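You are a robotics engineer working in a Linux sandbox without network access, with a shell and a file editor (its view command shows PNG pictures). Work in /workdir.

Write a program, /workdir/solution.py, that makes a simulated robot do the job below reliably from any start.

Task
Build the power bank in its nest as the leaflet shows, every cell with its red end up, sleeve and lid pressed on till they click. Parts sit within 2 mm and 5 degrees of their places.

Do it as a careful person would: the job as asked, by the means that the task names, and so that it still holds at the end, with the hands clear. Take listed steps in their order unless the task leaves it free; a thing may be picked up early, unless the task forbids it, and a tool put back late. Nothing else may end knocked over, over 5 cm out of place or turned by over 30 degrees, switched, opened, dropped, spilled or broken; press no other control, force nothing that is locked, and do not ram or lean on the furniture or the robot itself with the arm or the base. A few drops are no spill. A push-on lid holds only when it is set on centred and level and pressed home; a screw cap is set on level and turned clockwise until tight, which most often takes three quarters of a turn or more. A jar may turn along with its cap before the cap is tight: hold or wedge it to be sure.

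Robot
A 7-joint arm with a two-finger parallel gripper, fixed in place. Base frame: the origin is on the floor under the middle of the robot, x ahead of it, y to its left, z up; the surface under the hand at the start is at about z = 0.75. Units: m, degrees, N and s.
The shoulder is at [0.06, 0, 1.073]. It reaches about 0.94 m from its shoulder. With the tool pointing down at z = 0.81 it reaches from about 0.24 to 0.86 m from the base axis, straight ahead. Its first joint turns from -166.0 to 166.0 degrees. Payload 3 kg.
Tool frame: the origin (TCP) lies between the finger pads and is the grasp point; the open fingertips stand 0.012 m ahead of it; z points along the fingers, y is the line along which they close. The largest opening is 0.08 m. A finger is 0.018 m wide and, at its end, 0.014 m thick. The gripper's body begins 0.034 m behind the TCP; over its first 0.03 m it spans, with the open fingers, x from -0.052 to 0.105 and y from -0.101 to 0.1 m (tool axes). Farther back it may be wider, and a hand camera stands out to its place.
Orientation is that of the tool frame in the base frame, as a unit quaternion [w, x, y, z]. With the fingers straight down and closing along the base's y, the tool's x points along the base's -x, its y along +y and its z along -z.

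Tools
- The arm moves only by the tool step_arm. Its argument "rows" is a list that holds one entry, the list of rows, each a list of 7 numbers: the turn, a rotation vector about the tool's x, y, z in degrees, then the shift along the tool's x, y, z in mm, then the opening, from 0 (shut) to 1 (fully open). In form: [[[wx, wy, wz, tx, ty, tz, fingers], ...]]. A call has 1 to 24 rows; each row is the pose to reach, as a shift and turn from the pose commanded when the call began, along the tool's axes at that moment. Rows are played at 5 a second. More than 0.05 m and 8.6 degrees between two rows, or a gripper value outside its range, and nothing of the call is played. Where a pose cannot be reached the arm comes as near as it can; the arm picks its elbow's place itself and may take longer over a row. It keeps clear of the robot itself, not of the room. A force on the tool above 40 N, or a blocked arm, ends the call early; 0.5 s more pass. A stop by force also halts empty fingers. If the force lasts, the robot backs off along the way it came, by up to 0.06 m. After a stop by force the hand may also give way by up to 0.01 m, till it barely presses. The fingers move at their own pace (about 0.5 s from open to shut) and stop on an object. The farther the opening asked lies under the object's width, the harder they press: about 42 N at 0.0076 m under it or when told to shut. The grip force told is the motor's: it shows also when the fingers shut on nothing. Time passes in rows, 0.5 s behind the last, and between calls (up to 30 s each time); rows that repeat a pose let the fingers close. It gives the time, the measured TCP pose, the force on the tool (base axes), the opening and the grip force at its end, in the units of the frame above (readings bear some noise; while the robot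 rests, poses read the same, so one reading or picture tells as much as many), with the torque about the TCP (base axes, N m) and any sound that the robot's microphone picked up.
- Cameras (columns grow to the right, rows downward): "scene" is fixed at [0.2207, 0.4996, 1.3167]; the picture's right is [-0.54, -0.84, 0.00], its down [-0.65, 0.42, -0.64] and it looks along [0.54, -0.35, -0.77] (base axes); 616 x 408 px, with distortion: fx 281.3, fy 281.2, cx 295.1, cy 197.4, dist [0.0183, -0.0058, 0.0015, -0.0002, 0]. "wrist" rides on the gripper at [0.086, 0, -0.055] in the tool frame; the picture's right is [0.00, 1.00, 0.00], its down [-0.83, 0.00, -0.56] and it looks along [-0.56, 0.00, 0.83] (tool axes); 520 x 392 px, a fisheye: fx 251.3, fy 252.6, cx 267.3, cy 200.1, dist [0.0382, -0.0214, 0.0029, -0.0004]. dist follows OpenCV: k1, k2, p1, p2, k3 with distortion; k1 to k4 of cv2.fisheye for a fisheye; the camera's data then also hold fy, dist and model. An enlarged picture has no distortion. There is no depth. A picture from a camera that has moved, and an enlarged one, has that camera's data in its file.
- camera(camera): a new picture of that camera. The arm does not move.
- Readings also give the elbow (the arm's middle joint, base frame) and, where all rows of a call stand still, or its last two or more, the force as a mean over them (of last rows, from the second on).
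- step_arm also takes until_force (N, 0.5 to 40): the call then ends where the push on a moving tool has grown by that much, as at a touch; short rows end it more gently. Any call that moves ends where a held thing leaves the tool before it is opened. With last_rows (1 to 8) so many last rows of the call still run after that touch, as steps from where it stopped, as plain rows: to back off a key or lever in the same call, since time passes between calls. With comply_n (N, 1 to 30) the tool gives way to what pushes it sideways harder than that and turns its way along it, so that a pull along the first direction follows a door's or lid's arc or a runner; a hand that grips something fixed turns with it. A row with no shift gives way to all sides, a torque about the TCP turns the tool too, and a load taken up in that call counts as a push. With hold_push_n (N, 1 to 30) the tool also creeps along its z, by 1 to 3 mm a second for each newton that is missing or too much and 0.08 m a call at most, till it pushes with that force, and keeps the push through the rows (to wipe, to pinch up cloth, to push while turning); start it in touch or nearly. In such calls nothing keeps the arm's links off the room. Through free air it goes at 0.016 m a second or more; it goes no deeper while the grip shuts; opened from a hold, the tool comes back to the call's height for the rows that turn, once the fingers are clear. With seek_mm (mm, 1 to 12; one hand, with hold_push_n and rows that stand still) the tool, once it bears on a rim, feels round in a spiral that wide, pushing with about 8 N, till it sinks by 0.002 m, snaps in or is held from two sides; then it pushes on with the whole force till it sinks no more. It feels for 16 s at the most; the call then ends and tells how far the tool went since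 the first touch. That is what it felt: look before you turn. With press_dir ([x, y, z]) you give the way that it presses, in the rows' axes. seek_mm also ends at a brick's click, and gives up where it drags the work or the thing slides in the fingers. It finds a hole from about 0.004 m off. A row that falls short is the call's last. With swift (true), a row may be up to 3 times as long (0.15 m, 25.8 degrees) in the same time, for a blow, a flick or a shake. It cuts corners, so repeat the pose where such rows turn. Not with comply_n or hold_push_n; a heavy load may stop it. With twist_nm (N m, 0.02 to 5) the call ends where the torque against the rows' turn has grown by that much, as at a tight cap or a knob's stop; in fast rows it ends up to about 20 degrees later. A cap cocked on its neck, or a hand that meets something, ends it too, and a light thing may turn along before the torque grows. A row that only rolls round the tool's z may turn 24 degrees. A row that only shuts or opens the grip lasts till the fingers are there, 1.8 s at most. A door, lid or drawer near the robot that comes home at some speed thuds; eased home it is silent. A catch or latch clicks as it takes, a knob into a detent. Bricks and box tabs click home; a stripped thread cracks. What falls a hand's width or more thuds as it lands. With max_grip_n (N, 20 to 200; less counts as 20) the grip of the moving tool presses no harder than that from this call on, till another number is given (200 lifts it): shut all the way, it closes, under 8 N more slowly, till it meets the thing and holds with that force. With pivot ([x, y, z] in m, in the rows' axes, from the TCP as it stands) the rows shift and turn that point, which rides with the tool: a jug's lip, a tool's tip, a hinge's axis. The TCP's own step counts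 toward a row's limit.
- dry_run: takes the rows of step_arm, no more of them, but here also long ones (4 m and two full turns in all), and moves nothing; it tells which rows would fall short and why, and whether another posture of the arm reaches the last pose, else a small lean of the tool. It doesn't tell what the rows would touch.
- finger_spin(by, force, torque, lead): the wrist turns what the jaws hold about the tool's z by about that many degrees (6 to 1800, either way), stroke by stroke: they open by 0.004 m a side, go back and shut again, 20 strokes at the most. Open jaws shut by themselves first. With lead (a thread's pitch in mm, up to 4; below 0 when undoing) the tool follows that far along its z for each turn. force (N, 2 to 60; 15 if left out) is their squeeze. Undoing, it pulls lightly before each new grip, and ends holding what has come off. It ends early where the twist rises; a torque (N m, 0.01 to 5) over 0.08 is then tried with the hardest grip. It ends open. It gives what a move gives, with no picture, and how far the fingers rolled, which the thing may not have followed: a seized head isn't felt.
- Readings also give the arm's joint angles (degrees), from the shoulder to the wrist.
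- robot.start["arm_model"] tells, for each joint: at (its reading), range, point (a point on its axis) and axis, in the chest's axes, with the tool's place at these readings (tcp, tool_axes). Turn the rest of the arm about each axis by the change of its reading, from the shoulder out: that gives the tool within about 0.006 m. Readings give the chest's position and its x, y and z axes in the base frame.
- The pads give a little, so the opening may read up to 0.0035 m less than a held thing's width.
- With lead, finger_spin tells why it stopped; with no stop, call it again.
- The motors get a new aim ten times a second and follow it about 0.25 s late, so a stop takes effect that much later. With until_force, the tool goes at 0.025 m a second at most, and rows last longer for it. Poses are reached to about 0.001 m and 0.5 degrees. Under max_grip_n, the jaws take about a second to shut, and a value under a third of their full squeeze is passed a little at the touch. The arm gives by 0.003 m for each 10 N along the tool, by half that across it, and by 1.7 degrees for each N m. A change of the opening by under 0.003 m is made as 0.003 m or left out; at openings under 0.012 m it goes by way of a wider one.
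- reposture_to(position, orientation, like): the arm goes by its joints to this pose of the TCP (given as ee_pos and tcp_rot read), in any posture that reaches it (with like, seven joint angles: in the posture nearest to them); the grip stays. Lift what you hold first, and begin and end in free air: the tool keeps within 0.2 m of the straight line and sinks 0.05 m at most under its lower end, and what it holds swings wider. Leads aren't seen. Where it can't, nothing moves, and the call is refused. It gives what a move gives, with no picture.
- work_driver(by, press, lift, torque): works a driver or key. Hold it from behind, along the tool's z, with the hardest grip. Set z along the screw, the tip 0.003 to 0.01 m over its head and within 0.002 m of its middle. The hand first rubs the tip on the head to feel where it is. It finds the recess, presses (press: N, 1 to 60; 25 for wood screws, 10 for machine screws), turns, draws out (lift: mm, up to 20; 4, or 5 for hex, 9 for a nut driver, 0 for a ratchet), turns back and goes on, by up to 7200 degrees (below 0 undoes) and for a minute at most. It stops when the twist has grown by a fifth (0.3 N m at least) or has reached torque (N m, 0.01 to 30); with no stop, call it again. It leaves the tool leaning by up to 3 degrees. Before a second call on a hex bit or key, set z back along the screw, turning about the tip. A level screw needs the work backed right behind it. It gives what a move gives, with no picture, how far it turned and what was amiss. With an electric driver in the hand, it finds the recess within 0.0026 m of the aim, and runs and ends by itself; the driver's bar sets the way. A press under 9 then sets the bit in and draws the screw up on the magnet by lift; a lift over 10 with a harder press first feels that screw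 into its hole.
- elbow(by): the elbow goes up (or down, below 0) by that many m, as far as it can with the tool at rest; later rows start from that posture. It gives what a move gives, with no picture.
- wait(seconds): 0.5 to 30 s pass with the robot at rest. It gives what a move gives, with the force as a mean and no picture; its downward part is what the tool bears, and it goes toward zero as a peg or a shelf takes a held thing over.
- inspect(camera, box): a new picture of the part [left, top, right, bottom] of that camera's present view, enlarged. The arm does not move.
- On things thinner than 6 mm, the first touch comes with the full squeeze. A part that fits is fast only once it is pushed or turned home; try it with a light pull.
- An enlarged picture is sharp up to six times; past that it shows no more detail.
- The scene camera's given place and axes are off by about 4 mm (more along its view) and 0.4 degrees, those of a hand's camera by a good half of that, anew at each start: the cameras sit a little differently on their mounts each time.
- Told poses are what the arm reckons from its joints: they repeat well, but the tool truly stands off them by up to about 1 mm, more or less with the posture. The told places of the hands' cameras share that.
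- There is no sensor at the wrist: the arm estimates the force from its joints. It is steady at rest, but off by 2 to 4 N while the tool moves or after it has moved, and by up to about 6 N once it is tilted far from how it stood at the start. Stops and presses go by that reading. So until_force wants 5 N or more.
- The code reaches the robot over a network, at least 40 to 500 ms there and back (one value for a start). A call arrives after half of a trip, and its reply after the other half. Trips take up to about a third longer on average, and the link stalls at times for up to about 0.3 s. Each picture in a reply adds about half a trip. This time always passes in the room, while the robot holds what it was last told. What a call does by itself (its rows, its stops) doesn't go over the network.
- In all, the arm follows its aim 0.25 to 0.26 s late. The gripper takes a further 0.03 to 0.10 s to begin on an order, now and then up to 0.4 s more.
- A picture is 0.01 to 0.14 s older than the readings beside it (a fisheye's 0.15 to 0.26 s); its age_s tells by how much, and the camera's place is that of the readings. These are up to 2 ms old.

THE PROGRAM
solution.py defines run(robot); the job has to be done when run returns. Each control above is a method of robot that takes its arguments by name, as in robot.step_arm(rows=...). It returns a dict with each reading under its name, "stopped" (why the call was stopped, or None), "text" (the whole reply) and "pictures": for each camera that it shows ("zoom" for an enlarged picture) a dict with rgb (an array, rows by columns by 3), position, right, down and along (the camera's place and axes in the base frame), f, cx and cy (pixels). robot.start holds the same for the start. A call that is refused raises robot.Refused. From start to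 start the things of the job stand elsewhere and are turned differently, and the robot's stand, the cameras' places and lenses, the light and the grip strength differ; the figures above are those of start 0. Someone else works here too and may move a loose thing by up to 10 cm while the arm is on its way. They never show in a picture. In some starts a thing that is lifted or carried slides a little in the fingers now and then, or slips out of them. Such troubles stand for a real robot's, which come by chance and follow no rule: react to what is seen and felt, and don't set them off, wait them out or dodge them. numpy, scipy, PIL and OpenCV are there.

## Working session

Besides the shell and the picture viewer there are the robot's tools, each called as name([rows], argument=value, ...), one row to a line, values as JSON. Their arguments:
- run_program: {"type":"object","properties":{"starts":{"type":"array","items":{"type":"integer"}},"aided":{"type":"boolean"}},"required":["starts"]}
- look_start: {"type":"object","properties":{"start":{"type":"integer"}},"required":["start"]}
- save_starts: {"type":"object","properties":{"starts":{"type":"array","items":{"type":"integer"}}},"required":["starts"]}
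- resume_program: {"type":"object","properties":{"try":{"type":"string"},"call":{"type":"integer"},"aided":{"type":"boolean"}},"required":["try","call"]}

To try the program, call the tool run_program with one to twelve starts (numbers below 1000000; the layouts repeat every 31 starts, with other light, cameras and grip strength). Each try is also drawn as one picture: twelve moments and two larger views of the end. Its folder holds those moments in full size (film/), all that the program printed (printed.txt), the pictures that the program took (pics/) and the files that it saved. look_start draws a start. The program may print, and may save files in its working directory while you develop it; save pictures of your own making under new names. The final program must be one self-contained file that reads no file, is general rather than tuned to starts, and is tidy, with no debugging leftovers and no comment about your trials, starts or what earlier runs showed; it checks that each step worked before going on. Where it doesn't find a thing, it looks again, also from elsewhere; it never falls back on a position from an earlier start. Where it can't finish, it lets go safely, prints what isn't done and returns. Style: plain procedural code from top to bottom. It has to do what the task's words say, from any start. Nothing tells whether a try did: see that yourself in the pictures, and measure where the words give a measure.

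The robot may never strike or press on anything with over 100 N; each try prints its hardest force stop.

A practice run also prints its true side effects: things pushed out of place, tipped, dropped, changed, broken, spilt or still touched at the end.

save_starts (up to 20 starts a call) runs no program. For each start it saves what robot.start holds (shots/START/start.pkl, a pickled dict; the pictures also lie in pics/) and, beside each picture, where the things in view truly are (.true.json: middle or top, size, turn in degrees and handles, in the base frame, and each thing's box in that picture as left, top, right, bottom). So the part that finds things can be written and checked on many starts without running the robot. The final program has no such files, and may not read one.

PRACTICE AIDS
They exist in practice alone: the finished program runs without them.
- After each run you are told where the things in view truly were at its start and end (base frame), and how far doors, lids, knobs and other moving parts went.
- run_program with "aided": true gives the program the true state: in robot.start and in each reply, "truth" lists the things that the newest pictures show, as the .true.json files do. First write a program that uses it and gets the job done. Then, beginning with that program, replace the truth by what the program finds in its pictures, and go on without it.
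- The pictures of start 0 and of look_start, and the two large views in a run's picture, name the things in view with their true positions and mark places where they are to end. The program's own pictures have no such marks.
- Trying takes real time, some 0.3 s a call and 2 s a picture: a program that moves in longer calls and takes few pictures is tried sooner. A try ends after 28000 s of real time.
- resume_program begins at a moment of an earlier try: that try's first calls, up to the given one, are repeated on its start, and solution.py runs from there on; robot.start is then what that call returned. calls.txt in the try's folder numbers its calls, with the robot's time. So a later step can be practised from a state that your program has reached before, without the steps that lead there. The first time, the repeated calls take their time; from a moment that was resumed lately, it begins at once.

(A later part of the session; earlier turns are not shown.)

```bash
cd /workdir; cat src/10_head.py src/15_dev.py src/20_shapes.py
```

```text
"""Builds the power bank in its nest: plate, spacer, six cells, cap, board, sleeve, lid.

Lengths are in metres unless they are multiplied by MM. A pose is a 4 x 4 matrix. A part's frame
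lies in the middle of its underside, x along its long side and z up as it stands in the bank.
The bench frame lies on the bench under the nest, x toward the leaflet.
"""
from types import SimpleNamespace

import cv2
import numpy as np
from scipy import ndimage
from scipy.optimize import least_squares
from scipy.spatial.transform import Rotation

MM = 0.001
UP = np.array([0.0, 0.0, 1.0])


class Trouble(Exception):
    """A step did not work out; it may be tried again."""


# ---------------------------------------------------------------- poses

def pose_of(position=(0, 0, 0), rotation=np.eye(3)):
    pose = np.eye(4)
    pose[:3, :3], pose[:3, 3] = rotation, position
    return pose


def shift(x=0.0, y=0.0, z=0.0):
    return pose_of((x, y, z))


def turn(axis, degrees):
    return pose_of(rotation=Rotation.from_euler(axis, degrees, degrees=True).as_matrix())


def inverse(pose):
    return np.linalg.inv(pose)


def apply(pose, points):
    return np.asarray(points) @ pose[:3, :3].T + pose[:3, 3]


def unit(vectors):
    return vectors / (np.linalg.norm(vectors, axis=-1, keepdims=True) + 1e-12)


def step_of(vector):
    """The pose of a shift and a rotation vector (radians)."""
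    return pose_of(vector[:3], Rotation.from_rotvec(vector[3:]).as_matrix())


def vector_of(pose):
    return np.r_[pose[:3, 3], Rotation.from_matrix(pose[:3, :3]).as_rotvec()]


def heading(vector):
    return np.degrees(np.arctan2(vector[1], vector[0]))


def angle_between(a, b):
    return np.degrees(np.arccos(np.clip(unit(a) @ unit(b), -1, 1)))


def distance(a, b):
    return np.linalg.norm(a[:3, 3] - b[:3, 3])


import pickle, builtins  # DEV
def print(*a):  # DEV
    builtins.print(*a, file=open("log.txt", "a"))  # DEV
    if str(a[0]).startswith(("TROUBLE", "Not done", "Done")) or (str(a[0]).startswith("Trouble") and "emulated" not in a[0]): builtins.print(*a)  # DEV
np.set_printoptions(precision=3, suppress=True, linewidth=200)  # DEV
def log(job, kind, goal):  # DEV
    r = job.reply; extra = {k: v for k, v in r.items() if 'sound' in k or 'heard' in k}  # DEV
    open("moves.txt", "a").write(f"{r['clock']} {kind} {r['ee_pos']} err {((job.tool[:3,3]-goal[:3,3])*1e3).round(1)} F {r['contact_force']} open {r['opening']} q {job.joints.round().astype(int)} {(r['stopped'] or '')[:70]} {extra or ''}\n")  # DEV
    if extra: print("SOUND", r['clock'], extra)  # DEV
def note(name, pose, support, before=None):  # DEV
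    before = pose if before is None else before  # DEV
    print(f"  fit {name} {pose[:3,3].round(4).tolist()} d {((pose[:3,3]-before[:3,3])*1e3).round(1)} {np.degrees(vector_of(pose @ inverse(before))[3:]).round(1)} s {support:.2f}")  # DEV
def keep_view(job, picture, view):  # DEV
    job.count = getattr(job, "count", 0) + 1  # DEV
    state = {k: getattr(job, k, None) for k in ("held", "loose", "built", "correction", "mount", "nest", "bench", "opening", "tool")}  # DEV
    pickle.dump(dict(pic={**picture, "rgb": cv2.imencode(".jpg", picture["rgb"][..., ::-1], [cv2.IMWRITE_JPEG_QUALITY, 97, cv2.IMWRITE_JPEG_SAMPLING_FACTOR, cv2.IMWRITE_JPEG_SAMPLING_FACTOR_444])[1]}, state=state, clock=job.reply["clock"], truth=job.picture_truth), open(f"v{job.count:03d}.pkl", "wb"))  # DEV
    job.seen = getattr(job, "seen", [])[-60:] + list(job.picture_truth or [])  # DEV
    open("log.txt", "a").write(f"  view {job.count} t={job.reply['clock']}\n")  # DEV
def checkpoint(job, name):  # DEV
    print("=====", name, job.reply["clock"])  # DEV
    state = {k: v for k, v in vars(job).items() if k not in ("robot", "reply")}; state["lens"] = SimpleNamespace(**{**vars(job.lens), "image": job.lens.image.astype(np.uint8) * 0})  # DEV
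    pickle.dump(state, open(f"c{job.reply['clock']:06.1f}.pkl", "wb"))  # DEV
RESUME = None  # DEV
def compare(job):  # DEV
    things = {tuple(t["centre"]): t for t in job.seen}.values(); out = ""  # DEV
    for p in job.loose:  # DEV
        ts = [t for t in things if t["name"].endswith(p.name) and (p.name != "cell" or "battery" in t["name"])]  # DEV
        if ts:  # DEV
            t = min(ts, key=lambda t: np.linalg.norm(t["centre"] - middle_of(p))); axis = p.pose[:3, 0] if is_upright(p.pose) else np.cross(UP, p.pose[:3, 2])  # DEV
            out += f" {p.name[:3]} {np.linalg.norm((t['centre'] - middle_of(p))[:2]) * 1e3:.0f}/{(heading(axis) - t['yaw'] + 90) % (360 if p.name == 'sleeve' else 180) - 90:.0f}"  # DEV
    print("errors", out)  # DEV
STRESS = 0  # DEV
def stress_now(job, chance):  # DEV
    if not hasattr(job, "rng"): job.rng, job.slips = np.random.default_rng(int(abs(job.nest[0, 3]) * 1e7) % 100000), {}  # DEV
    if not STRESS or not job.held or getattr(job, "stressing", 0) or job.slips.get(job.held.name, 0) >= (4 if job.held.name == "cell" else 1) or job.rng.random() > chance * STRESS: return False  # DEV
    job.slips[job.held.name] = job.slips.get(job.held.name, 0) + 1; job.stressing = 1; return True  # DEV
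def stress_drop(job):  # DEV
    p = inverse(job.bench) @ job.tool @ job.held.pose; print("TROUBLE (stress)", job.held.name, (p[:3, 3] * 1e3).round(), "z", p[:3, 2].round(1), job.reply["clock"]); job.stressing = 0  # DEV
    held, job.held = job.held, None; set_fingers(job, held.width + 10 * MM); move(job, raised(job.aim, 0.05), 20 * MM); lose(job, part_of(held.name, job.bench @ p)); set_fingers(job, 0)  # DEV
    raise Trouble(f"the {held.name} slipped out of the fingers (emulated)")  # DEV
def stress_move(job, goal, step, guard):  # DEV
    if job.held and distance(job.aim, goal) > 0.004 and stress_now(job, 0.04):  # DEV
        try: move(job, job.aim @ step_of(vector_of(inverse(job.aim) @ goal) * job.rng.random()), step, guard)  # DEV
        finally: job.stressing = 0  # DEV
        stress_drop(job)  # DEV
    return goal  # DEV
def stress_swing(job, goal, joints):  # DEV
    if job.held and stress_now(job, 0.3):  # DEV
        q = job.joints + (joints - job.joints) * job.rng.random() ** 0.6; tcp, rotation, _, _ = arm_frames(job, q[None])  # DEV
        try: swing(job, pose_of(tcp[0], Rotation.from_matrix(rotation[0]).as_matrix()), q)  # DEV
        finally: job.stressing = 0  # DEV
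        stress_drop(job)  # DEV
def keep_study(job, name, point, near, count):  # DEV
    pickle.dump(dict(name=name, point=point, near=near, views=list(range(job.count - count + 1, job.count + 1))), open(f"s{job.count:03d}.pkl", "wb"))  # DEV
# ---------------------------------------------------------------- shapes of the parts

def prism(length, width, radius, low, high, at=(0, 0), edges="top bottom sides"):
    """A rounded box in mm, with the edges of it that show in a picture."""
    return SimpleNamespace(half=np.array([length, width]) * MM / 2, radius=radius * MM, low=low * MM,
                           high=high * MM, at=np.array(at) * MM, edges=edges.split())


def block(length, width, low, high, at=(0, 0)):
    """A box in mm, as its middle and its half sizes."""
    return np.array([*at, (low + high) / 2]) * MM, np.array([length, width, high - low]) * MM / 2


def walls(length, width, thickness, low, high):
    return ([block(length, thickness, low, high, (0, side * (width - thickness) / 2)) for side in (-1, 1)]
            + [block(thickness, width, low, high, (side * (length - thickness) / 2, 0)) for side in (-1, 1)])


HOLES = [(x, y) for x in (-22, 0, 22) for y in (-11, 11)]
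CELL_RADIUS, CELL_LENGTH = 9.2 * MM, 65 * MM
RIM = 18 * MM

OUTLINES = {
    "nest": [prism(120.6, 96.4, 5, 0, 5.6, edges="top"), prism(90.6, 67.6, 4, 6, 11.6, edges="top"),
             prism(79.2, 57, 0, 6, 12, edges="top"), prism(75, 53, 3, 6, 17.6, edges="top"),
             prism(70.4, 48.3, 0, 9, 16.5, edges="top"),
             prism(8, 8, 4, 6, 7.8, (-53.5, 0), "top"), prism(8, 8, 4, 6, 7.8, (53.5, 0), "top")],
    "plate": [prism(69, 47, 3, 0, 1.5, edges="contour")] + [prism(12.2, 12.2, 6.1, 0, 1.9, at, "top") for at in HOLES],
    "spacer": ([prism(69, 47, 3, 0, 20)] + [prism(21.1, 21.1, 10.55, 0, 20, at, "top") for at in HOLES]
               + [prism(19, 19, 9.5, 0, 20, at, "under") for at in HOLES]),
    "cell": [prism(18.4, 18.4, 9.2, 0.2, 64.7)],
    "cap": [prism(69.1, 47.1, 3, 0, 12.2), prism(59.3, 39.2, 0, 0, 12.2, edges="top"),
            prism(8, 6, 0, 0, 9.6, (-20, 0), "top"), prism(8, 6, 0, 0, 9.6, (20, 0), "top")]
           + [prism(21.1, 21.1, 10.55, 0, 8, at, "under") for at in HOLES],
    "board": [prism(55.8, 36, 1.5, 0, 1.2, edges="contour"), prism(41.9, 14, 0.3, 1.2, 15.6),
              prism(39.9, 12, 0, 0, 16.6, edges="top"), prism(5.3, 5.3, 2.65, 0, 17, edges="top")],
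    "sleeve": [prism(75, 53, 3.7, 0, 72), prism(70.3, 48.2, 0, 1.1, 70.9, edges="top bottom")],
    "lid": [prism(74.9, 53, 4, 5.5, 11), prism(43.2, 16, 0, 0, 11, edges="top under"),
            prism(69, 47, 3, 0, 5.5, edges="under")],
}
BODIES = {
    "nest": ([block(120, 96, 0, 5.6)] + walls(90, 67, 5, 6, 11.6) + walls(74, 52, 1.8, 6, 16.5)
             + walls(75, 53, 1.2, 6, 17.6)),
    "plate": [block(69, 47, 0, 1.5)],
    "spacer": [block(69, 43, 0, 20), block(65, 47, 0, 20)],
    "cell": [block(17, 7, 0, 65), block(7, 17, 0, 65), block(13, 13, 0, 65)],
    "cap": [block(69, 43, 0, 9.5), block(65, 47, 0, 9.5)] + walls(67.5, 45.5, 4, 9.5, 12),
    "board": [block(56, 36, 0, 1.2), block(42, 14, 1.2, 15.6), block(40, 12, 15.6, 16.6)],
    "sleeve": ([block(72.6, 50.6, 1.4, 70.6)] + [block(68, 1.2, 0, 72, (0, y)) for y in (-25.9, 25.9)]
               + [block(1.2, 46, 0, 72, (x, 0)) for x in (-36.9, 36.9)]),
    "lid": [block(75, 47, 5, 11), block(69, 53, 5, 11), block(69, 47, 0, 5)],
}


def part_of(name, pose):
    return SimpleNamespace(name=name, pose=pose, moves=0)


def middle_of(part):
    return apply(part.pose, BODIES[part.name][0][0])


def end_for_end(name, pose):
    """The pose of a part that fills the same place upside down."""
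    return pose @ shift(z=height_of(name)) @ turn("y", 180)


def canonical(name, pose):
    """A cell looks the same however it is rolled; its y is taken to point as far up as it can."""
    return pose @ turn("z", heading(pose[2, :2]) - 90) if name == "cell" else pose


def height_of(name):
    return max(middle[2] + half[2] for middle, half in BODIES[name])


def boxes_of(name, pose):
    return [(pose @ shift(*middle), half) for middle, half in BODIES[name]]


def rim_pieces(shape):
    """Short pieces of a prism's outline: five points each, and the outward normals there."""
    along = np.linspace(-0.4, 0.4, 5)
    if shape.radius >= shape.half.min() - 1e-6:
        count = 12 if shape.radius > 8 * MM else 6
        angles = (np.arange(count)[:, None] + along) * 2 * np.pi / count
        normals = np.stack([np.cos(angles), np.sin(angles)], -1)
        return shape.at + shape.radius * normals, normals
    points, normals = [], []
    for normal in np.array([[1.0, 0], [-1, 0], [0, 1], [0, -1]]):
        tangent = normal[::-1]
        reach = np.abs(tangent) @ shape.half - max(shape.radius, 0.7 * MM)
        count = max(1, round(reach / (3 * MM)))
        spots = ((np.arange(count)[:, None] + 0.5 + along) / count * 2 - 1) * reach
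        points.append(shape.at + normal * shape.half + spots[..., None] * tangent)
        normals.append(np.broadcast_to(normal, points[-1].shape))
    return np.concatenate(points), np.concatenate(normals)


def edge_pieces(name, eye):
    """The pieces of a part's edges that face an eye; both are given in the part's frame."""
    pieces = []
    for shape in OUTLINES[name]:
        points, normals = rim_pieces(shape)
        facing = np.sum(normals[:, 2] * (eye[:2] - points[:, 2]), -1) > 0
        every = np.ones(len(points), bool)
        top = every if eye[2] > shape.high else facing
        bottom = every if eye[2] < shape.low else facing
        if "contour" in shape.edges:
            top = ~facing
        for height, keep, kind in ((shape.high, top, "top"), (shape.low, bottom, "bottom")):
            if kind in shape.edges or "contour" in shape.edges:
                pieces.append(np.concatenate([points[keep], np.full((keep.sum(), 5, 1), height)], -1))
        if "under" in shape.edges and eye[2] < shape.low:
            pieces.append(np.concatenate([points, np.full((len(points), 5, 1), shape.low)], -1))
        if "sides" in shape.edges:
            count = max(1, round((shape.high - shape.low) / (6 * MM)))
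            heights = shape.low + (shape.high - shape.low) / count * (
                np.arange(count)[:, None] + np.linspace(0.15, 0.85, 5))
            for corner in np.array([[1, 1], [1, -1], [-1, 1], [-1, -1]]):
                middle = shape.at + corner * (shape.half - shape.radius)
                toward = eye[:2] - middle
                spread = np.arccos(min(1.0, shape.radius / np.linalg.norm(toward)))
                for angle in np.radians(heading(toward)) + np.array([-spread, spread]):
                    normal = np.array([np.cos(angle), np.sin(angle)])
                    if np.all(normal * corner > 0):
                        spot = np.broadcast_to(middle + shape.radius * normal, (count, 5, 2))
                        pieces.append(np.concatenate([spot, heights[..., None]], -1))
    return np.concatenate(pieces)


def hidden(points, eye, boxes, margin=0.0):
    """Which points lie behind one of the boxes, seen from the eye."""
    result = np.zeros(len(points), bool)
    for pose, half in boxes:
        start = (points - pose[:3, 3]) @ pose[:3, :3]
        ray = (eye - points) @ pose[:3, :3] + 1e-12
        size = np.maximum(half + margin, 1e-5)
        a, b = (-size - start) / ray, (size - start) / ray
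        enter, leave = np.minimum(a, b).max(1), np.maximum(a, b).min(1)
        result |= (enter < leave) & (leave > 0) & (enter < 1)
    return result


def gap_to(points, boxes):
    """How far each point is from the nearest box; below 0 inside one."""
    gaps = np.full(len(points), 1.0)
    for pose, half in boxes:
        out = np.abs((points - pose[:3, 3]) @ pose[:3, :3]) - half
        gaps = np.minimum(gaps, np.linalg.norm(np.maximum(out, 0), axis=1) + np.minimum(out.max(1), 0))
    return gaps


def hand_boxes(tool, opening):
    side = opening / MM / 2
    parts = [block(64, 204, -100, -36)]
    for sign in (-1, 1):
        parts += [block(18, 14, -7, 12, (0, sign * (side + 7))), block(20, 18, -36, -7, (0, sign * (side + 17)))]
    return [(tool @ shift(*middle), half) for middle, half in parts]


def box_points(middle, half, spacing):
    """Points all over the faces of a box."""
    lines = [np.linspace(-h, h, 2 + int(2 * h / spacing)) for h in half]
    points = np.stack(np.meshgrid(*lines), -1).reshape(-1, 3)
    return middle + points[np.any(np.abs(points) > half - 1e-9, 1)]


def points_of(name):
    return np.concatenate([box_points(*body, 8 * MM) for body in BODIES[name]])


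PALM_POINTS = np.concatenate([box_points(*body, 12 * MM) for body in (
    block(44, 202, -44, -34), block(84, 202, -110, -44, (-10, 0)), block(36, 44, -95, -44, (87, 0)),
    block(110, 110, -250, -110))])


def finger_points(opening):
    """Points round both fingers, whose ends have rounded corners."""
    outline = [(x * sign, z) for sign in (-1, 1) for x, z in ((0, 12), (4.5, 12), (7.7, 10.7), (9, 7.5), (9, 0), (9, -7))]
    points = [(x, y, z) for x, z in outline for y in (0, 7, 14)]
    points += [(x, y, z) for x in (-10, 10) for z, ys in ((-18, (14, 21)), (-26, (12, 26))) for y in ys]
    points = np.array(points) * MM + [0, opening / 2, 0]
    return np.concatenate([points, points * [1, -1, 1]])
```

```bash
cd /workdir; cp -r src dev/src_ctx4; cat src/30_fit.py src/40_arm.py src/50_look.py
```

```text
# ---------------------------------------------------------------- pictures and edge fitting

def view_of(picture, correction=np.eye(4)):
    """A picture with its camera's pose, as told and as corrected."""
    axes = np.stack([picture["right"], picture["down"], picture["along"]], 1)
    told = pose_of(picture["position"], Rotation.from_matrix(axes).as_matrix())
    return SimpleNamespace(image=np.asarray(picture["rgb"], np.float32), told=told, pose=told @ correction,
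                           f=np.array([picture["f"], picture.get("fy", picture["f"])]),
                           centre=np.array([picture["cx"], picture["cy"]]), dist=picture.get("dist"),
                           fisheye=picture.get("model") == "fisheye", boxes=[])


def project(view, points):
    local = (np.asarray(points) - view.pose[:3, 3]) @ view.pose[:3, :3]
    flat, depth, k = local[..., :2], local[..., 2:], view.dist
    if view.fisheye:
        off = np.linalg.norm(flat, axis=-1, keepdims=True) + 1e-12
        t = np.minimum(np.arctan2(off, depth), 1.6)
        flat = flat / off * t * (1 + k[0] * t**2 + k[1] * t**4 + k[2] * t**6 + k[3] * t**8)
    else:
        flat = np.clip(flat / np.maximum(depth, 1e-4), -2, 2)
        if k is not None:
            r2 = np.sum(flat**2, -1, keepdims=True)
            p = np.array([k[3], k[2]])
            flat = flat * (1 + k[0] * r2 + k[1] * r2**2 + k[4] * r2**3 + 2 * (flat @ p)[..., None]) + r2 * p
    return view.centre + view.f * flat


def in_picture(view, pixels, margin=2):
    size = np.array(view.image.shape[1::-1])
    inside = np.all((pixels > margin) & (pixels < size - 1 - margin), -1)
    if view.fisheye:
        inside &= np.linalg.norm((pixels - view.centre) / view.f, axis=-1) < 1.05
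    return inside


def colours_at(view, pixels):
    flat = pixels.reshape(-1, pixels.shape[-2], 2).astype(np.float32)
    colours = cv2.remap(view.image, flat[..., 0], flat[..., 1], cv2.INTER_LINEAR, borderMode=cv2.BORDER_REPLICATE)
    return colours.reshape(*pixels.shape[:-1], 3)


def edge_profiles(view, name, pose, frame, reach):
    """For each visible piece of edge: how strong the picture's edges are across it, within reach (m),
    and how many pixels it moves across itself for a step of the part along and about the frame's axes."""
    eye = view.pose[:3, 3]
    points = apply(pose, edge_pieces(name, apply(inverse(pose), eye)))
    pixels = project(view, points)
    keep = in_picture(view, pixels, 4).all(1) & (np.linalg.norm(pixels[:, 4] - pixels[:, 0], axis=1) > 1)
    for end in (0, 4):
        keep &= ~hidden(points[:, end], eye, boxes_of(name, pose), -0.4 * MM)
        keep &= ~hidden(points[:, end], eye, view.boxes)
    points, pixels = points[keep], pixels[keep]
    if len(points) < 4:
        return None
    scale = view.f[0] / np.linalg.norm(pose[:3, 3] - eye)
    span = int(np.ceil(reach * scale)) + 4
    tangents = unit(np.gradient(pixels, axis=1))
    normals = np.stack([-tangents[..., 1], tangents[..., 0]], -1)
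    offsets = np.arange(-2 * span, 2 * span + 1) / 2
    strips = colours_at(view, pixels[:, :, None] + normals[:, :, None] * offsets[:, None]).mean(1)
    slopes = ndimage.gaussian_filter1d(np.sqrt(strips + 8), 1.6, axis=1, order=1)
    strength = np.linalg.norm(slopes, axis=-1)
    middle = points[:, 2]
    moves = [np.broadcast_to(axis, middle.shape) for axis in frame[:3, :3].T]
    moves += [np.cross(axis, middle - frame[:3, 3]) for axis in frame[:3, :3].T]
    rates = np.stack([np.sum((project(view, middle + 1e-5 * move) - pixels[:, 2]) * normals[:, 2], -1) / 1e-5
                      for move in moves], 1)
    return SimpleNamespace(strength=strength, span=span, rates=rates, scale=scale, points=points)


def edge_peaks(profile):
    """Sub-pixel offsets of the profiles' samples, and the weights of those that are peaks."""
    s = profile.strength
    before, after = np.roll(s, 1, 1), np.roll(s, -1, 1)
    peak = (s > before) & (s >= after) & (s > 0.03)
    peak[:, [0, -1]] = False
    fine = np.where(peak, 0.5 * (before - after) / np.minimum(before - 2 * s + after, -1e-9), 0)
    return (np.arange(s.shape[1]) + fine) / 2 - profile.span, peak * s / (s + 0.15)


def settle_on_edges(profiles, step, spread, widths, expected=np.zeros(6), noise=0.4 * MM):
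    """Draws the step onto the nearest edges, against a pull toward the expected step.
    Gives the step and, for each piece, its miss (m), its edge's weight and how well it fits."""
    peaks = [edge_peaks(profile) for profile in profiles]
    rates = np.concatenate([profile.rates / profile.scale for profile in profiles])
    for width in widths:
        aims, weights = [], []
        for profile, (offsets, weight) in zip(profiles, peaks):
            miss = (offsets - (profile.rates @ step)[:, None]) / profile.scale
            liking = weight / (1 + (miss / max(width, 0.6 / profile.scale))**2)**2
            rows, best = np.arange(len(miss)), liking.argmax(1)
            aims.append(offsets[rows, best] / profile.scale)
            weights.append(np.stack([liking[rows, best], weight[rows, best]]))
        aims, (liking, weight) = np.concatenate(aims), np.concatenate(weights, 1)
        scaled = rates * spread
        normal = scaled.T @ (scaled * liking[:, None]) + noise**2 * np.eye(6)
        step = expected + spread * np.linalg.solve(normal, scaled.T @ ((aims - rates @ expected) * liking))
    return step, aims - rates @ step, weight, liking


def seen_past(view, boxes):
    """The same view with more things in the way."""
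    return SimpleNamespace(**{**vars(view), "boxes": view.boxes + boxes})


def profiles_of(views, parts, motion, frame, reach):
    profiles = []
    for part in parts:
        others = [box for other in parts if other is not part for box in boxes_of(other.name, motion @ other.pose)]
        profiles += [edge_profiles(seen_past(view, others), part.name, motion @ part.pose, frame, reach)
                     for view in views]
    return [profile for profile in profiles if profile]


def fit_parts(views, parts, spread, frame=None, loose=0):
    """Fits the edges of parts, moved as one, to the pictures. spread: how far they may be off, along (mm)
    and about (degrees) the frame's axes; loose: what is allowed on top of that once they are caught.
    Gives the motion and the share of the visible edges that the pictures bear out."""
    to_si = np.array([MM] * 3 + [np.pi / 180] * 3)
    spread, motion = np.array(spread, float) * to_si, np.eye(4)
    if frame is None:
        frame = pose_of(middle_of(parts[-1]))
    reach = np.linalg.norm(spread[:3]) + 0.04 * np.linalg.norm(spread[3:]) + 1.5 * MM
    profiles = profiles_of(views, parts, motion, frame, reach)
    if not profiles:
        return motion, 0.0
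    steps = np.random.default_rng(0).uniform(-1, 1, (3000, 6)) * spread
    steps[0] = 0
    scores = 0
    for profile in profiles:
        blur = max(1.5, 0.16 * reach * profile.scale)
        strength = ndimage.gaussian_filter1d(profile.strength / (profile.strength + 0.25), blur, axis=1)
        index = np.rint(2 * (steps @ profile.rates.T + profile.span)).astype(int)
        scores = scores + strength[np.arange(len(strength)), index.clip(0, strength.shape[1] - 1)].sum(1)
    tries = [settle_on_edges(profiles, steps[i], spread, np.array([1.2, 0.8, 0.5, 0.4]) * MM)
             for i in np.argsort(-scores)[:10]]
    step = max(tries, key=lambda result: result[3].sum())[0]
    for _ in range(2):
        motion = frame @ step_of(step) @ inverse(frame) @ motion
        profiles = profiles_of(views, parts, motion, frame, 1.5 * MM)
        if not profiles:
            return motion, 0.0
        step, miss, weight, _ = settle_on_edges(profiles, np.zeros(6), spread + loose * to_si,
                                                np.array([0.6, 0.45, 0.35, 0.35]) * MM,
                                                vector_of(inverse(frame) @ inverse(motion) @ frame), 0.9 * MM)
    near = np.concatenate([np.full(len(p.rates), max(0.45 * MM, 0.8 / p.scale)) for p in profiles])
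    support = np.sum(np.minimum(1, weight / 0.4) * (np.abs(miss) < near)) / max(len(miss), 12)
    return frame @ step_of(step) @ inverse(frame) @ motion, float(support)


def fit_part(views, name, pose, spread, frame=None, loose=0):
    """The fitted pose of one part, and its support."""
    motion, support = fit_parts(views, [part_of(name, pose)], spread, frame, loose)
    return motion @ pose, support


def likeliest_fit(views, name, pose, spreads, frame=None):
    """Fits a part with ever wider spreads, and takes a wider fit only where it is clearly better."""
    best, best_support = pose, 0.0
    for spread, gain in zip(spreads, (0, 0.05, 0.12)):
        if best_support + gain < 1:
            fitted, support = fit_part(views, name, pose, spread, frame)
            if support > best_support + gain:
                best, best_support = fitted, support
    return best, best_support


def red_end_matches(view, pose):
    """Whether a cell is purple along its body and red at its top end, as far as these show."""
    eye = apply(inverse(pose), view.pose[:3, 3])
    angles = np.radians(heading(eye) + np.array([-55, -30, 30, 55]))
    heights = np.array([4, 15, 25, 35, 45, 59.5, 61.5]) * MM
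    points = apply(pose, [[CELL_RADIUS * np.cos(a), CELL_RADIUS * np.sin(a), z] for z in heights for a in angles])
    pixels = project(view, points)
    shown = in_picture(view, pixels) & ~hidden(points, view.pose[:3, 3], view.boxes)
    red, green, blue = colours_at(view, pixels).T + 4
    right = np.where(np.repeat(heights, 4) > 55 * MM, red > 1.35 * np.maximum(green, blue), blue > 1.2 * green)
    ends = shown & np.repeat((heights < 5 * MM) | (heights > 55 * MM), 4)
    return right[shown].sum() >= 0.6 * shown.sum() and right[ends].sum() >= 0.4 * ends.sum()


# ---------------------------------------------------------------- the arm

FULL_OPENING = 80 * MM
DOWN = turn("y", 180)


def take_reading(job, reply):
    w, x, y, z = reply["tcp_rot"]
    job.reply = reply
    job.tool = pose_of(reply["ee_pos"], Rotation.from_quat([x, y, z, w]).as_matrix())
    job.joints = np.array(reply["joint angles"], float)
    job.opening = reply["opening"]
    job.clicks += any(word in str(reply.get("heard")) for word in ("snap", "click"))


def arm_frames(job, joints):
    """For rows of joint angles: the tool's places and axes, and the joints' places and axes."""
    model, chest = job.arm, job.chest
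    rotation, offset = np.tile(np.eye(3), (len(joints), 1, 1)), np.zeros((len(joints), 3))
    places, axes = [], []
    for i in range(7):
        point, axis = chest + model["point"][i], unit(np.array(model["axis"][i], float))
        places.append(rotation @ point + offset)
        axes.append(rotation @ axis)
        cross, angle = np.cross(np.eye(3), axis), np.radians(joints[:, i] - model["at"][i])[:, None, None]
        rotation = rotation @ (np.eye(3) + np.sin(angle) * cross + (1 - np.cos(angle)) * (cross @ cross))
        offset = places[-1] - rotation @ point
    return (rotation @ (chest + model["tcp"]) + offset, rotation @ np.array(model["tool_axes"]).T,
            np.stack(places, 1), np.stack(axes, 1))


def solve_joints(job, goal, joints, rounds):
    """Draws rows of joint angles to a tool pose, the third joint held. Gives them and which arrived."""
    low, high = np.array(job.arm["range"]).T
    for _ in range(rounds):
        tcp, rotation, places, axes = arm_frames(job, joints)
        twist = Rotation.from_matrix(goal[:3, :3] @ rotation.transpose(0, 2, 1)).as_rotvec()
        error = np.c_[goal[:3, 3] - tcp, 0.3 * twist]
        rates = np.concatenate([np.cross(axes, tcp[:, None] - places), 0.3 * axes], 2)
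        rates[:, 2] = 0
        normal = rates.transpose(0, 2, 1) @ rates + 1e-4 * np.eye(6)
        change = np.degrees(rates @ np.linalg.solve(normal, error[..., None]))[..., 0]
        joints = np.clip(joints + change / np.maximum(1, np.abs(change).max(1, keepdims=True) / 20), low, high)
    return joints, np.linalg.norm(error, axis=1) < 0.5 * MM


def within_reach(job, goal):
    return np.linalg.norm(apply(goal, [0, 0, -0.207]) - job.shoulder) < 0.805


def postures(job, goals):
    """Postures for the first of some tool poses from which the arm can go on through the others,
    the most comfortable first, and their costs."""
    if not all(within_reach(job, goal) for goal in goals):
        return np.zeros((0, 7)), np.zeros(0)
    low, high = np.array(job.arm["range"]).T
    bearing = heading(goals[0][:3, 3] - job.shoulder)
    seeds = np.array([[bearing - swivel, 40, swivel, 105, forearm, 35, roll] for swivel in (-30, -15, 0, 15, 30)
                      for forearm in (-100, 0, 100) for roll in (-160, -45, 70)], float)
    first, good = solve_joints(job, goals[0], seeds, 35)
    first = first[good]
    if len(first) == 0:
        return first, np.zeros(0)
    first = first[np.unique(np.round(first[:, [2, 4, 6]] / 5), axis=0, return_index=True)[1]]
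    joints, costs = first, np.zeros(len(first))
    for goal in goals:
        joints, good = solve_joints(job, goal, joints, 10)
        margin = np.minimum(joints - low, high - joints)
        margin[:, 3] -= 18
        cost = ((joints[:, 2] / 30)**2 + np.sum(np.maximum(0, 22 - margin)**2, 1) / 100
                + np.maximum(0, 22 - joints[:, 5]) / 8 + np.abs(joints - first).max(1) / 40)
        wrist_height = arm_frames(job, joints)[2][:, 4, 2] - job.bench[2, 3]
        costs = np.maximum(costs, np.where(good & (margin.min(1) > 2) & (wrist_height > 0.085), cost, np.inf))
    order = np.argsort(costs)[:np.isfinite(costs).sum()]
    return first[order], costs[order]


def lose(job, part):
    """Notes that a part is no longer known to be where it was."""
    job.loose = [other for other in job.loose if other is not part]
    job.last_seen[part.name] = part


def check_hold(job):
    if job.held and job.opening < job.held.width - 4 * MM:
        name = job.held.name
        lose(job, part_of(name, job.tool @ job.held.pose))
        job.held = None
        raise Trouble(f"the {name} slipped out of the fingers")


def move(job, goal, step=40 * MM, guard=None, rest=0, may_stop=False, push=None):
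    """Moves the tool straight to a pose, by at most step a row. With a guard (N) the move ends at a touch;
    with a push (N) the tool keeps bearing on what is ahead of it.
    Tells whether it was stopped by a touch; any other stop is trouble, unless it may stop."""
    options = {"until_force": guard} if guard else {"hold_push_n": push} if push else {}
    goal = stress_move(job, goal, step, guard)  # DEV
    while True:
        way = vector_of(inverse(job.aim) @ goal)
        count = int(max(1, np.ceil(np.linalg.norm(way[:3]) / step), np.ceil(np.degrees(np.linalg.norm(way[3:])) / 6)))
        played = min(count, 24 - rest)
        rows = [[*np.degrees(way[3:]) * k / count, *way[:3] / MM * k / count, job.fingers / FULL_OPENING]
                for k in range(1, played + 1)]
        rows += rows[-1:] * (rest if played == count else 0)
        take_reading(job, job.robot.step_arm(rows=[np.array(rows).tolist()], **options))
        stopped = job.reply["stopped"]
        job.aim = job.tool if stopped or push else job.aim @ step_of(way * played / count)
        log(job, "move", goal)  # DEV
        check_hold(job)
        if stopped and (may_stop or (guard and "force" in stopped)):
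            return True
        if stopped and (job.held or "left the tool" not in stopped):
            raise Trouble(f"the arm was stopped: {stopped}")
        if played == count and not stopped:
            return False


def move_exactly(job, goal, tolerance=0.35 * MM, step=10 * MM):
    """Moves to a pose and makes up for what the joints' friction leaves over."""
    move(job, goal, step, rest=1)
    for _ in range(4):
        miss = inverse(job.tool) @ goal
        if np.linalg.norm(miss[:3, 3]) < tolerance:
            break
        move(job, job.aim @ step_of(0.8 * vector_of(miss)), rest=1)


def set_fingers(job, opening):
    job.fingers = float(np.clip(opening, 0, FULL_OPENING))
    move(job, job.aim, rest=2)


def raised(pose, height):
    return shift(z=height) @ pose


def path_is_clear(job, start, end, boxes):
    """Whether the hand, its load and the wrist keep off the boxes from one posture to another."""
    count = 3 + int(np.abs(end - start).max() / 2.5)
    tcp, rotation, places, _ = arm_frames(job, np.linspace(start, end, count))
    points = np.concatenate([PALM_POINTS[::2], finger_points(job.opening)])
    if job.held:
        points = np.concatenate([points, apply(job.held.pose, points_of(job.held.name))])
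    points = (points @ rotation.transpose(0, 2, 1) + tcp[:, None]).reshape(-1, 3)
    points = points[points[:, 2] < job.bench[2, 3] + 0.3]
    return gap_to(points, boxes).min(initial=1) > 7 * MM and gap_to(places[:, 4], boxes).min() > 0.075


def swing(job, goal, joints, depth=0):
    """Goes by the joints to a posture; in halves where the robot won't take it in one."""
    stress_swing(job, goal, joints)  # DEV
    x, y, z, w = Rotation.from_matrix(goal[:3, :3]).as_quat().tolist()
    try:
        reply = job.robot.reposture_to(position=goal[:3, 3].tolist(), orientation=[w, x, y, z], like=joints.tolist())
    except job.robot.Refused as refusal:
        if depth == 2:
            raise Trouble(f"the arm can't get there: {refusal}")
        halfway = (job.joints + joints) / 2
        tcp, rotation, _, _ = arm_frames(job, halfway[None])
        swing(job, pose_of(tcp[0], Rotation.from_matrix(rotation[0]).as_matrix()), halfway, depth + 1)
        swing(job, goal, joints, depth + 1)
        return
    take_reading(job, reply)
    job.aim = job.tool if reply["stopped"] else goal
    log(job, "swing", goal)  # DEV
    check_hold(job)
    if reply["stopped"]:
        raise Trouble(f"the arm was stopped: {reply['stopped']}")


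def lifted(job, pose, joints, height):
    """A tool pose and its posture, raised to a height as far as the arm can."""
    (higher,), reached = solve_joints(job, raised(pose, max(0, height - pose[2, 3])), joints[None], 12)
    return (raised(pose, max(0, height - pose[2, 3])), higher) if reached[0] else (pose, joints)


def travel(job, goal, onward=()):
    """Takes the tool to a pose, as low as the things on the bench allow, in a posture that suits
    the poses that follow."""
    choices, costs = postures(job, [goal, *onward])
    order = np.argsort(costs + np.abs(choices - job.joints).max(1) / 150)
    boxes = obstacles(job)
    floor = min(job.aim[2, 3], goal[2, 3])
    for joints in choices[order[:6]]:
        start, first, end, last = job.aim, job.joints, goal, joints
        for height in floor + np.array([0, 0.02, 0.04, 0.06, 0.09, 0.12, 0.16, 0.22]):
            (start, first), (end, last) = lifted(job, start, first, height), lifted(job, end, last, height)
            if path_is_clear(job, first, last, boxes):
                if distance(start, job.aim) > MM:
                    move(job, start, 20 * MM)
                swing(job, end, last)
                if distance(end, goal) > MM:
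                    move(job, goal, 20 * MM)
                return
    raise Trouble("no clear way for the arm")


# ---------------------------------------------------------------- looking with the wrist camera

def camera_now(job):
    """The wrist camera as it stands now, without a picture."""
    return SimpleNamespace(**{**vars(job.lens), "pose": job.tool @ job.mount @ job.correction})


def look(job, points=None):
    """Takes a picture, enlarged round some points if they are given."""
    take_reading(job, job.robot.wait(seconds=0.5))
    check_hold(job)
    if points is None:
        reply = job.robot.camera(camera="wrist")
    else:
        pixels = project(camera_now(job), points)
        size = np.array(job.lens.image.shape[1::-1])
        half = np.maximum((pixels.max(0) - pixels.min(0)) / 2 + 6, 45)
        middle = np.clip((pixels.max(0) + pixels.min(0)) / 2, 30, size - 30)
        box = np.r_[np.maximum(middle - half, 0), np.minimum(middle + half, size)]
        reply = job.robot.inspect(camera="wrist", box=[int(v) for v in box])
    picture = reply["pictures"]["wrist" if points is None else "zoom"]
    job.picture_truth = reply.get("truth")  # DEV
    view = view_of(picture, job.correction)
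    job.mounts.append(vector_of(inverse(job.mount) @ inverse(job.tool) @ view.told))
    view.tool = view.told @ inverse(job.mount)
    view.boxes = hand_boxes(view.tool, job.opening)
    keep_view(job, picture, view)  # DEV
    return view


def corners_of(name, pose, margin=6 * MM):
    signs = np.array([[a, b, c] for a in (-1, 1) for b in (-1, 1) for c in (-1, 1)])
    return apply(pose, np.concatenate([middle + signs * (half + margin) for middle, half in BODIES[name]]))


def viewpoint(job, point, bearing, lean, away):
    """The tool's pose that has a point in the middle of the picture. The fingers lean toward the bearing."""
    tool = turn("z", bearing) @ turn("y", -lean) @ DOWN
    return shift(*(point - apply(tool @ job.mount, [0, 0, away]))) @ tool


def go_if_able(job, target):
    """Takes the tool to a pose if there is room for the hand and the arm reaches it. Tells whether it did."""
    if not hand_fits(job, target, job.opening, obstacles(job), 12 * MM) or not len(postures(job, [target])[0]):
        return False
    travel(job, target)
    return True


def go_to_look(job, point, bearing, lean, away):
    return go_if_able(job, viewpoint(job, point, bearing, lean, away))


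def solve_camera(job, views, spread, height, doubt):
    """Fits the nest in each picture, and then both its pose and how the camera sits on the hand.
    The bench's height is known to within the doubt."""
    sightings = []
    for view in views:
        view.pose = view.told @ job.correction
        pose, support = fit_part([view], "nest", job.nest, spread, loose=np.array([2, 2, 2, 2, 2, 1]))
        note("nest", pose, support, job.nest)  # DEV
        if support > 0.6:
            sightings.append((view, project(view, corners_of("nest", pose, 0)), support**2))
    if len(sightings) < 3:
        raise Trouble("the nest was not seen well enough")

    def misfit(x):
        nest = shift(*x[6:9]) @ job.nest @ turn("z", x[9])
        misses = [x[:3] / (6 * MM), x[3:6] / 0.012, [(nest[2, 3] - height) / doubt]]
        for view, pixels, weight in sightings:
            view.pose = view.told @ step_of(x[:6])
            misses.append((project(view, corners_of("nest", nest, 0)) - pixels).ravel() * weight / np.sqrt(len(pixels)))
        return np.concatenate(misses)

    x = least_squares(misfit, np.zeros(10), x_scale="jac").x
    job.correction, job.nest = step_of(x[:6]), shift(*x[6:9]) @ job.nest @ turn("z", x[9])
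    print("calib", x[:3] * 1e3, np.degrees(x[3:6]), job.nest[:3, 3], np.std(misfit(x)[7:]) * 8)  # DEV


def calibrate(job):
    """Looks at the nest from several sides and feels its height, to learn how the camera sits on the hand."""
    bearing = heading(job.nest[:3, 3] - job.shoulder)
    viewpoints = (0, 0, 0.24), (-65, 0, 0.17), (10, -25, 0.17), (90, 0, 0.17), (170, 0, 0.17), (110, 25, 0.18)
    views = [look(job, corners_of("nest", job.nest, 9 * MM)) for turned, lean, away in viewpoints
             if go_to_look(job, apply(job.nest, [0, 0, 10 * MM]), bearing + turned, lean, away)]
    solve_camera(job, views, [8, 8, 8, 0, 0, 3], job.nest[2, 3], 0.5 * MM)
    height = touch_rim(job, bearing)
    for spread in ([3, 3, 3, 0, 0, 1], [1.5, 1.5, 1.5, 0, 0, 0.5]):
        solve_camera(job, views, spread, height, 0.05 * MM)
    job.mount = job.mount @ step_of(np.mean(job.mounts, 0))
    for part in job.loose:
        part.pose = raised(part.pose, job.nest[2, 3] - job.bench[2, 3])
    job.bench = job.nest @ turn("z", -90)


def touch_rim(job, bearing):
    """Sets the fingertips lightly on the foot's rim and gives the height of the bench."""
    over = min((job.nest @ turn("z", flip) @ shift(z=RIM + 12 * MM) @ DOWN for flip in (0, 180)),
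               key=lambda pose: abs((heading(-pose[:3, 0]) - bearing - 45 + 180) % 360 - 180))
    job.fingers = 38 * MM
    travel(job, raised(over, 30 * MM), [over])
    move(job, raised(over, 7 * MM), 10 * MM)
    if not move(job, raised(over, -9 * MM), 0.8 * MM, guard=6):
        raise Trouble("the foot's rim was not felt")
    height = job.tool[2, 3] - 12 * MM - RIM
    move(job, raised(over, 40 * MM), 15 * MM)
    return height
```

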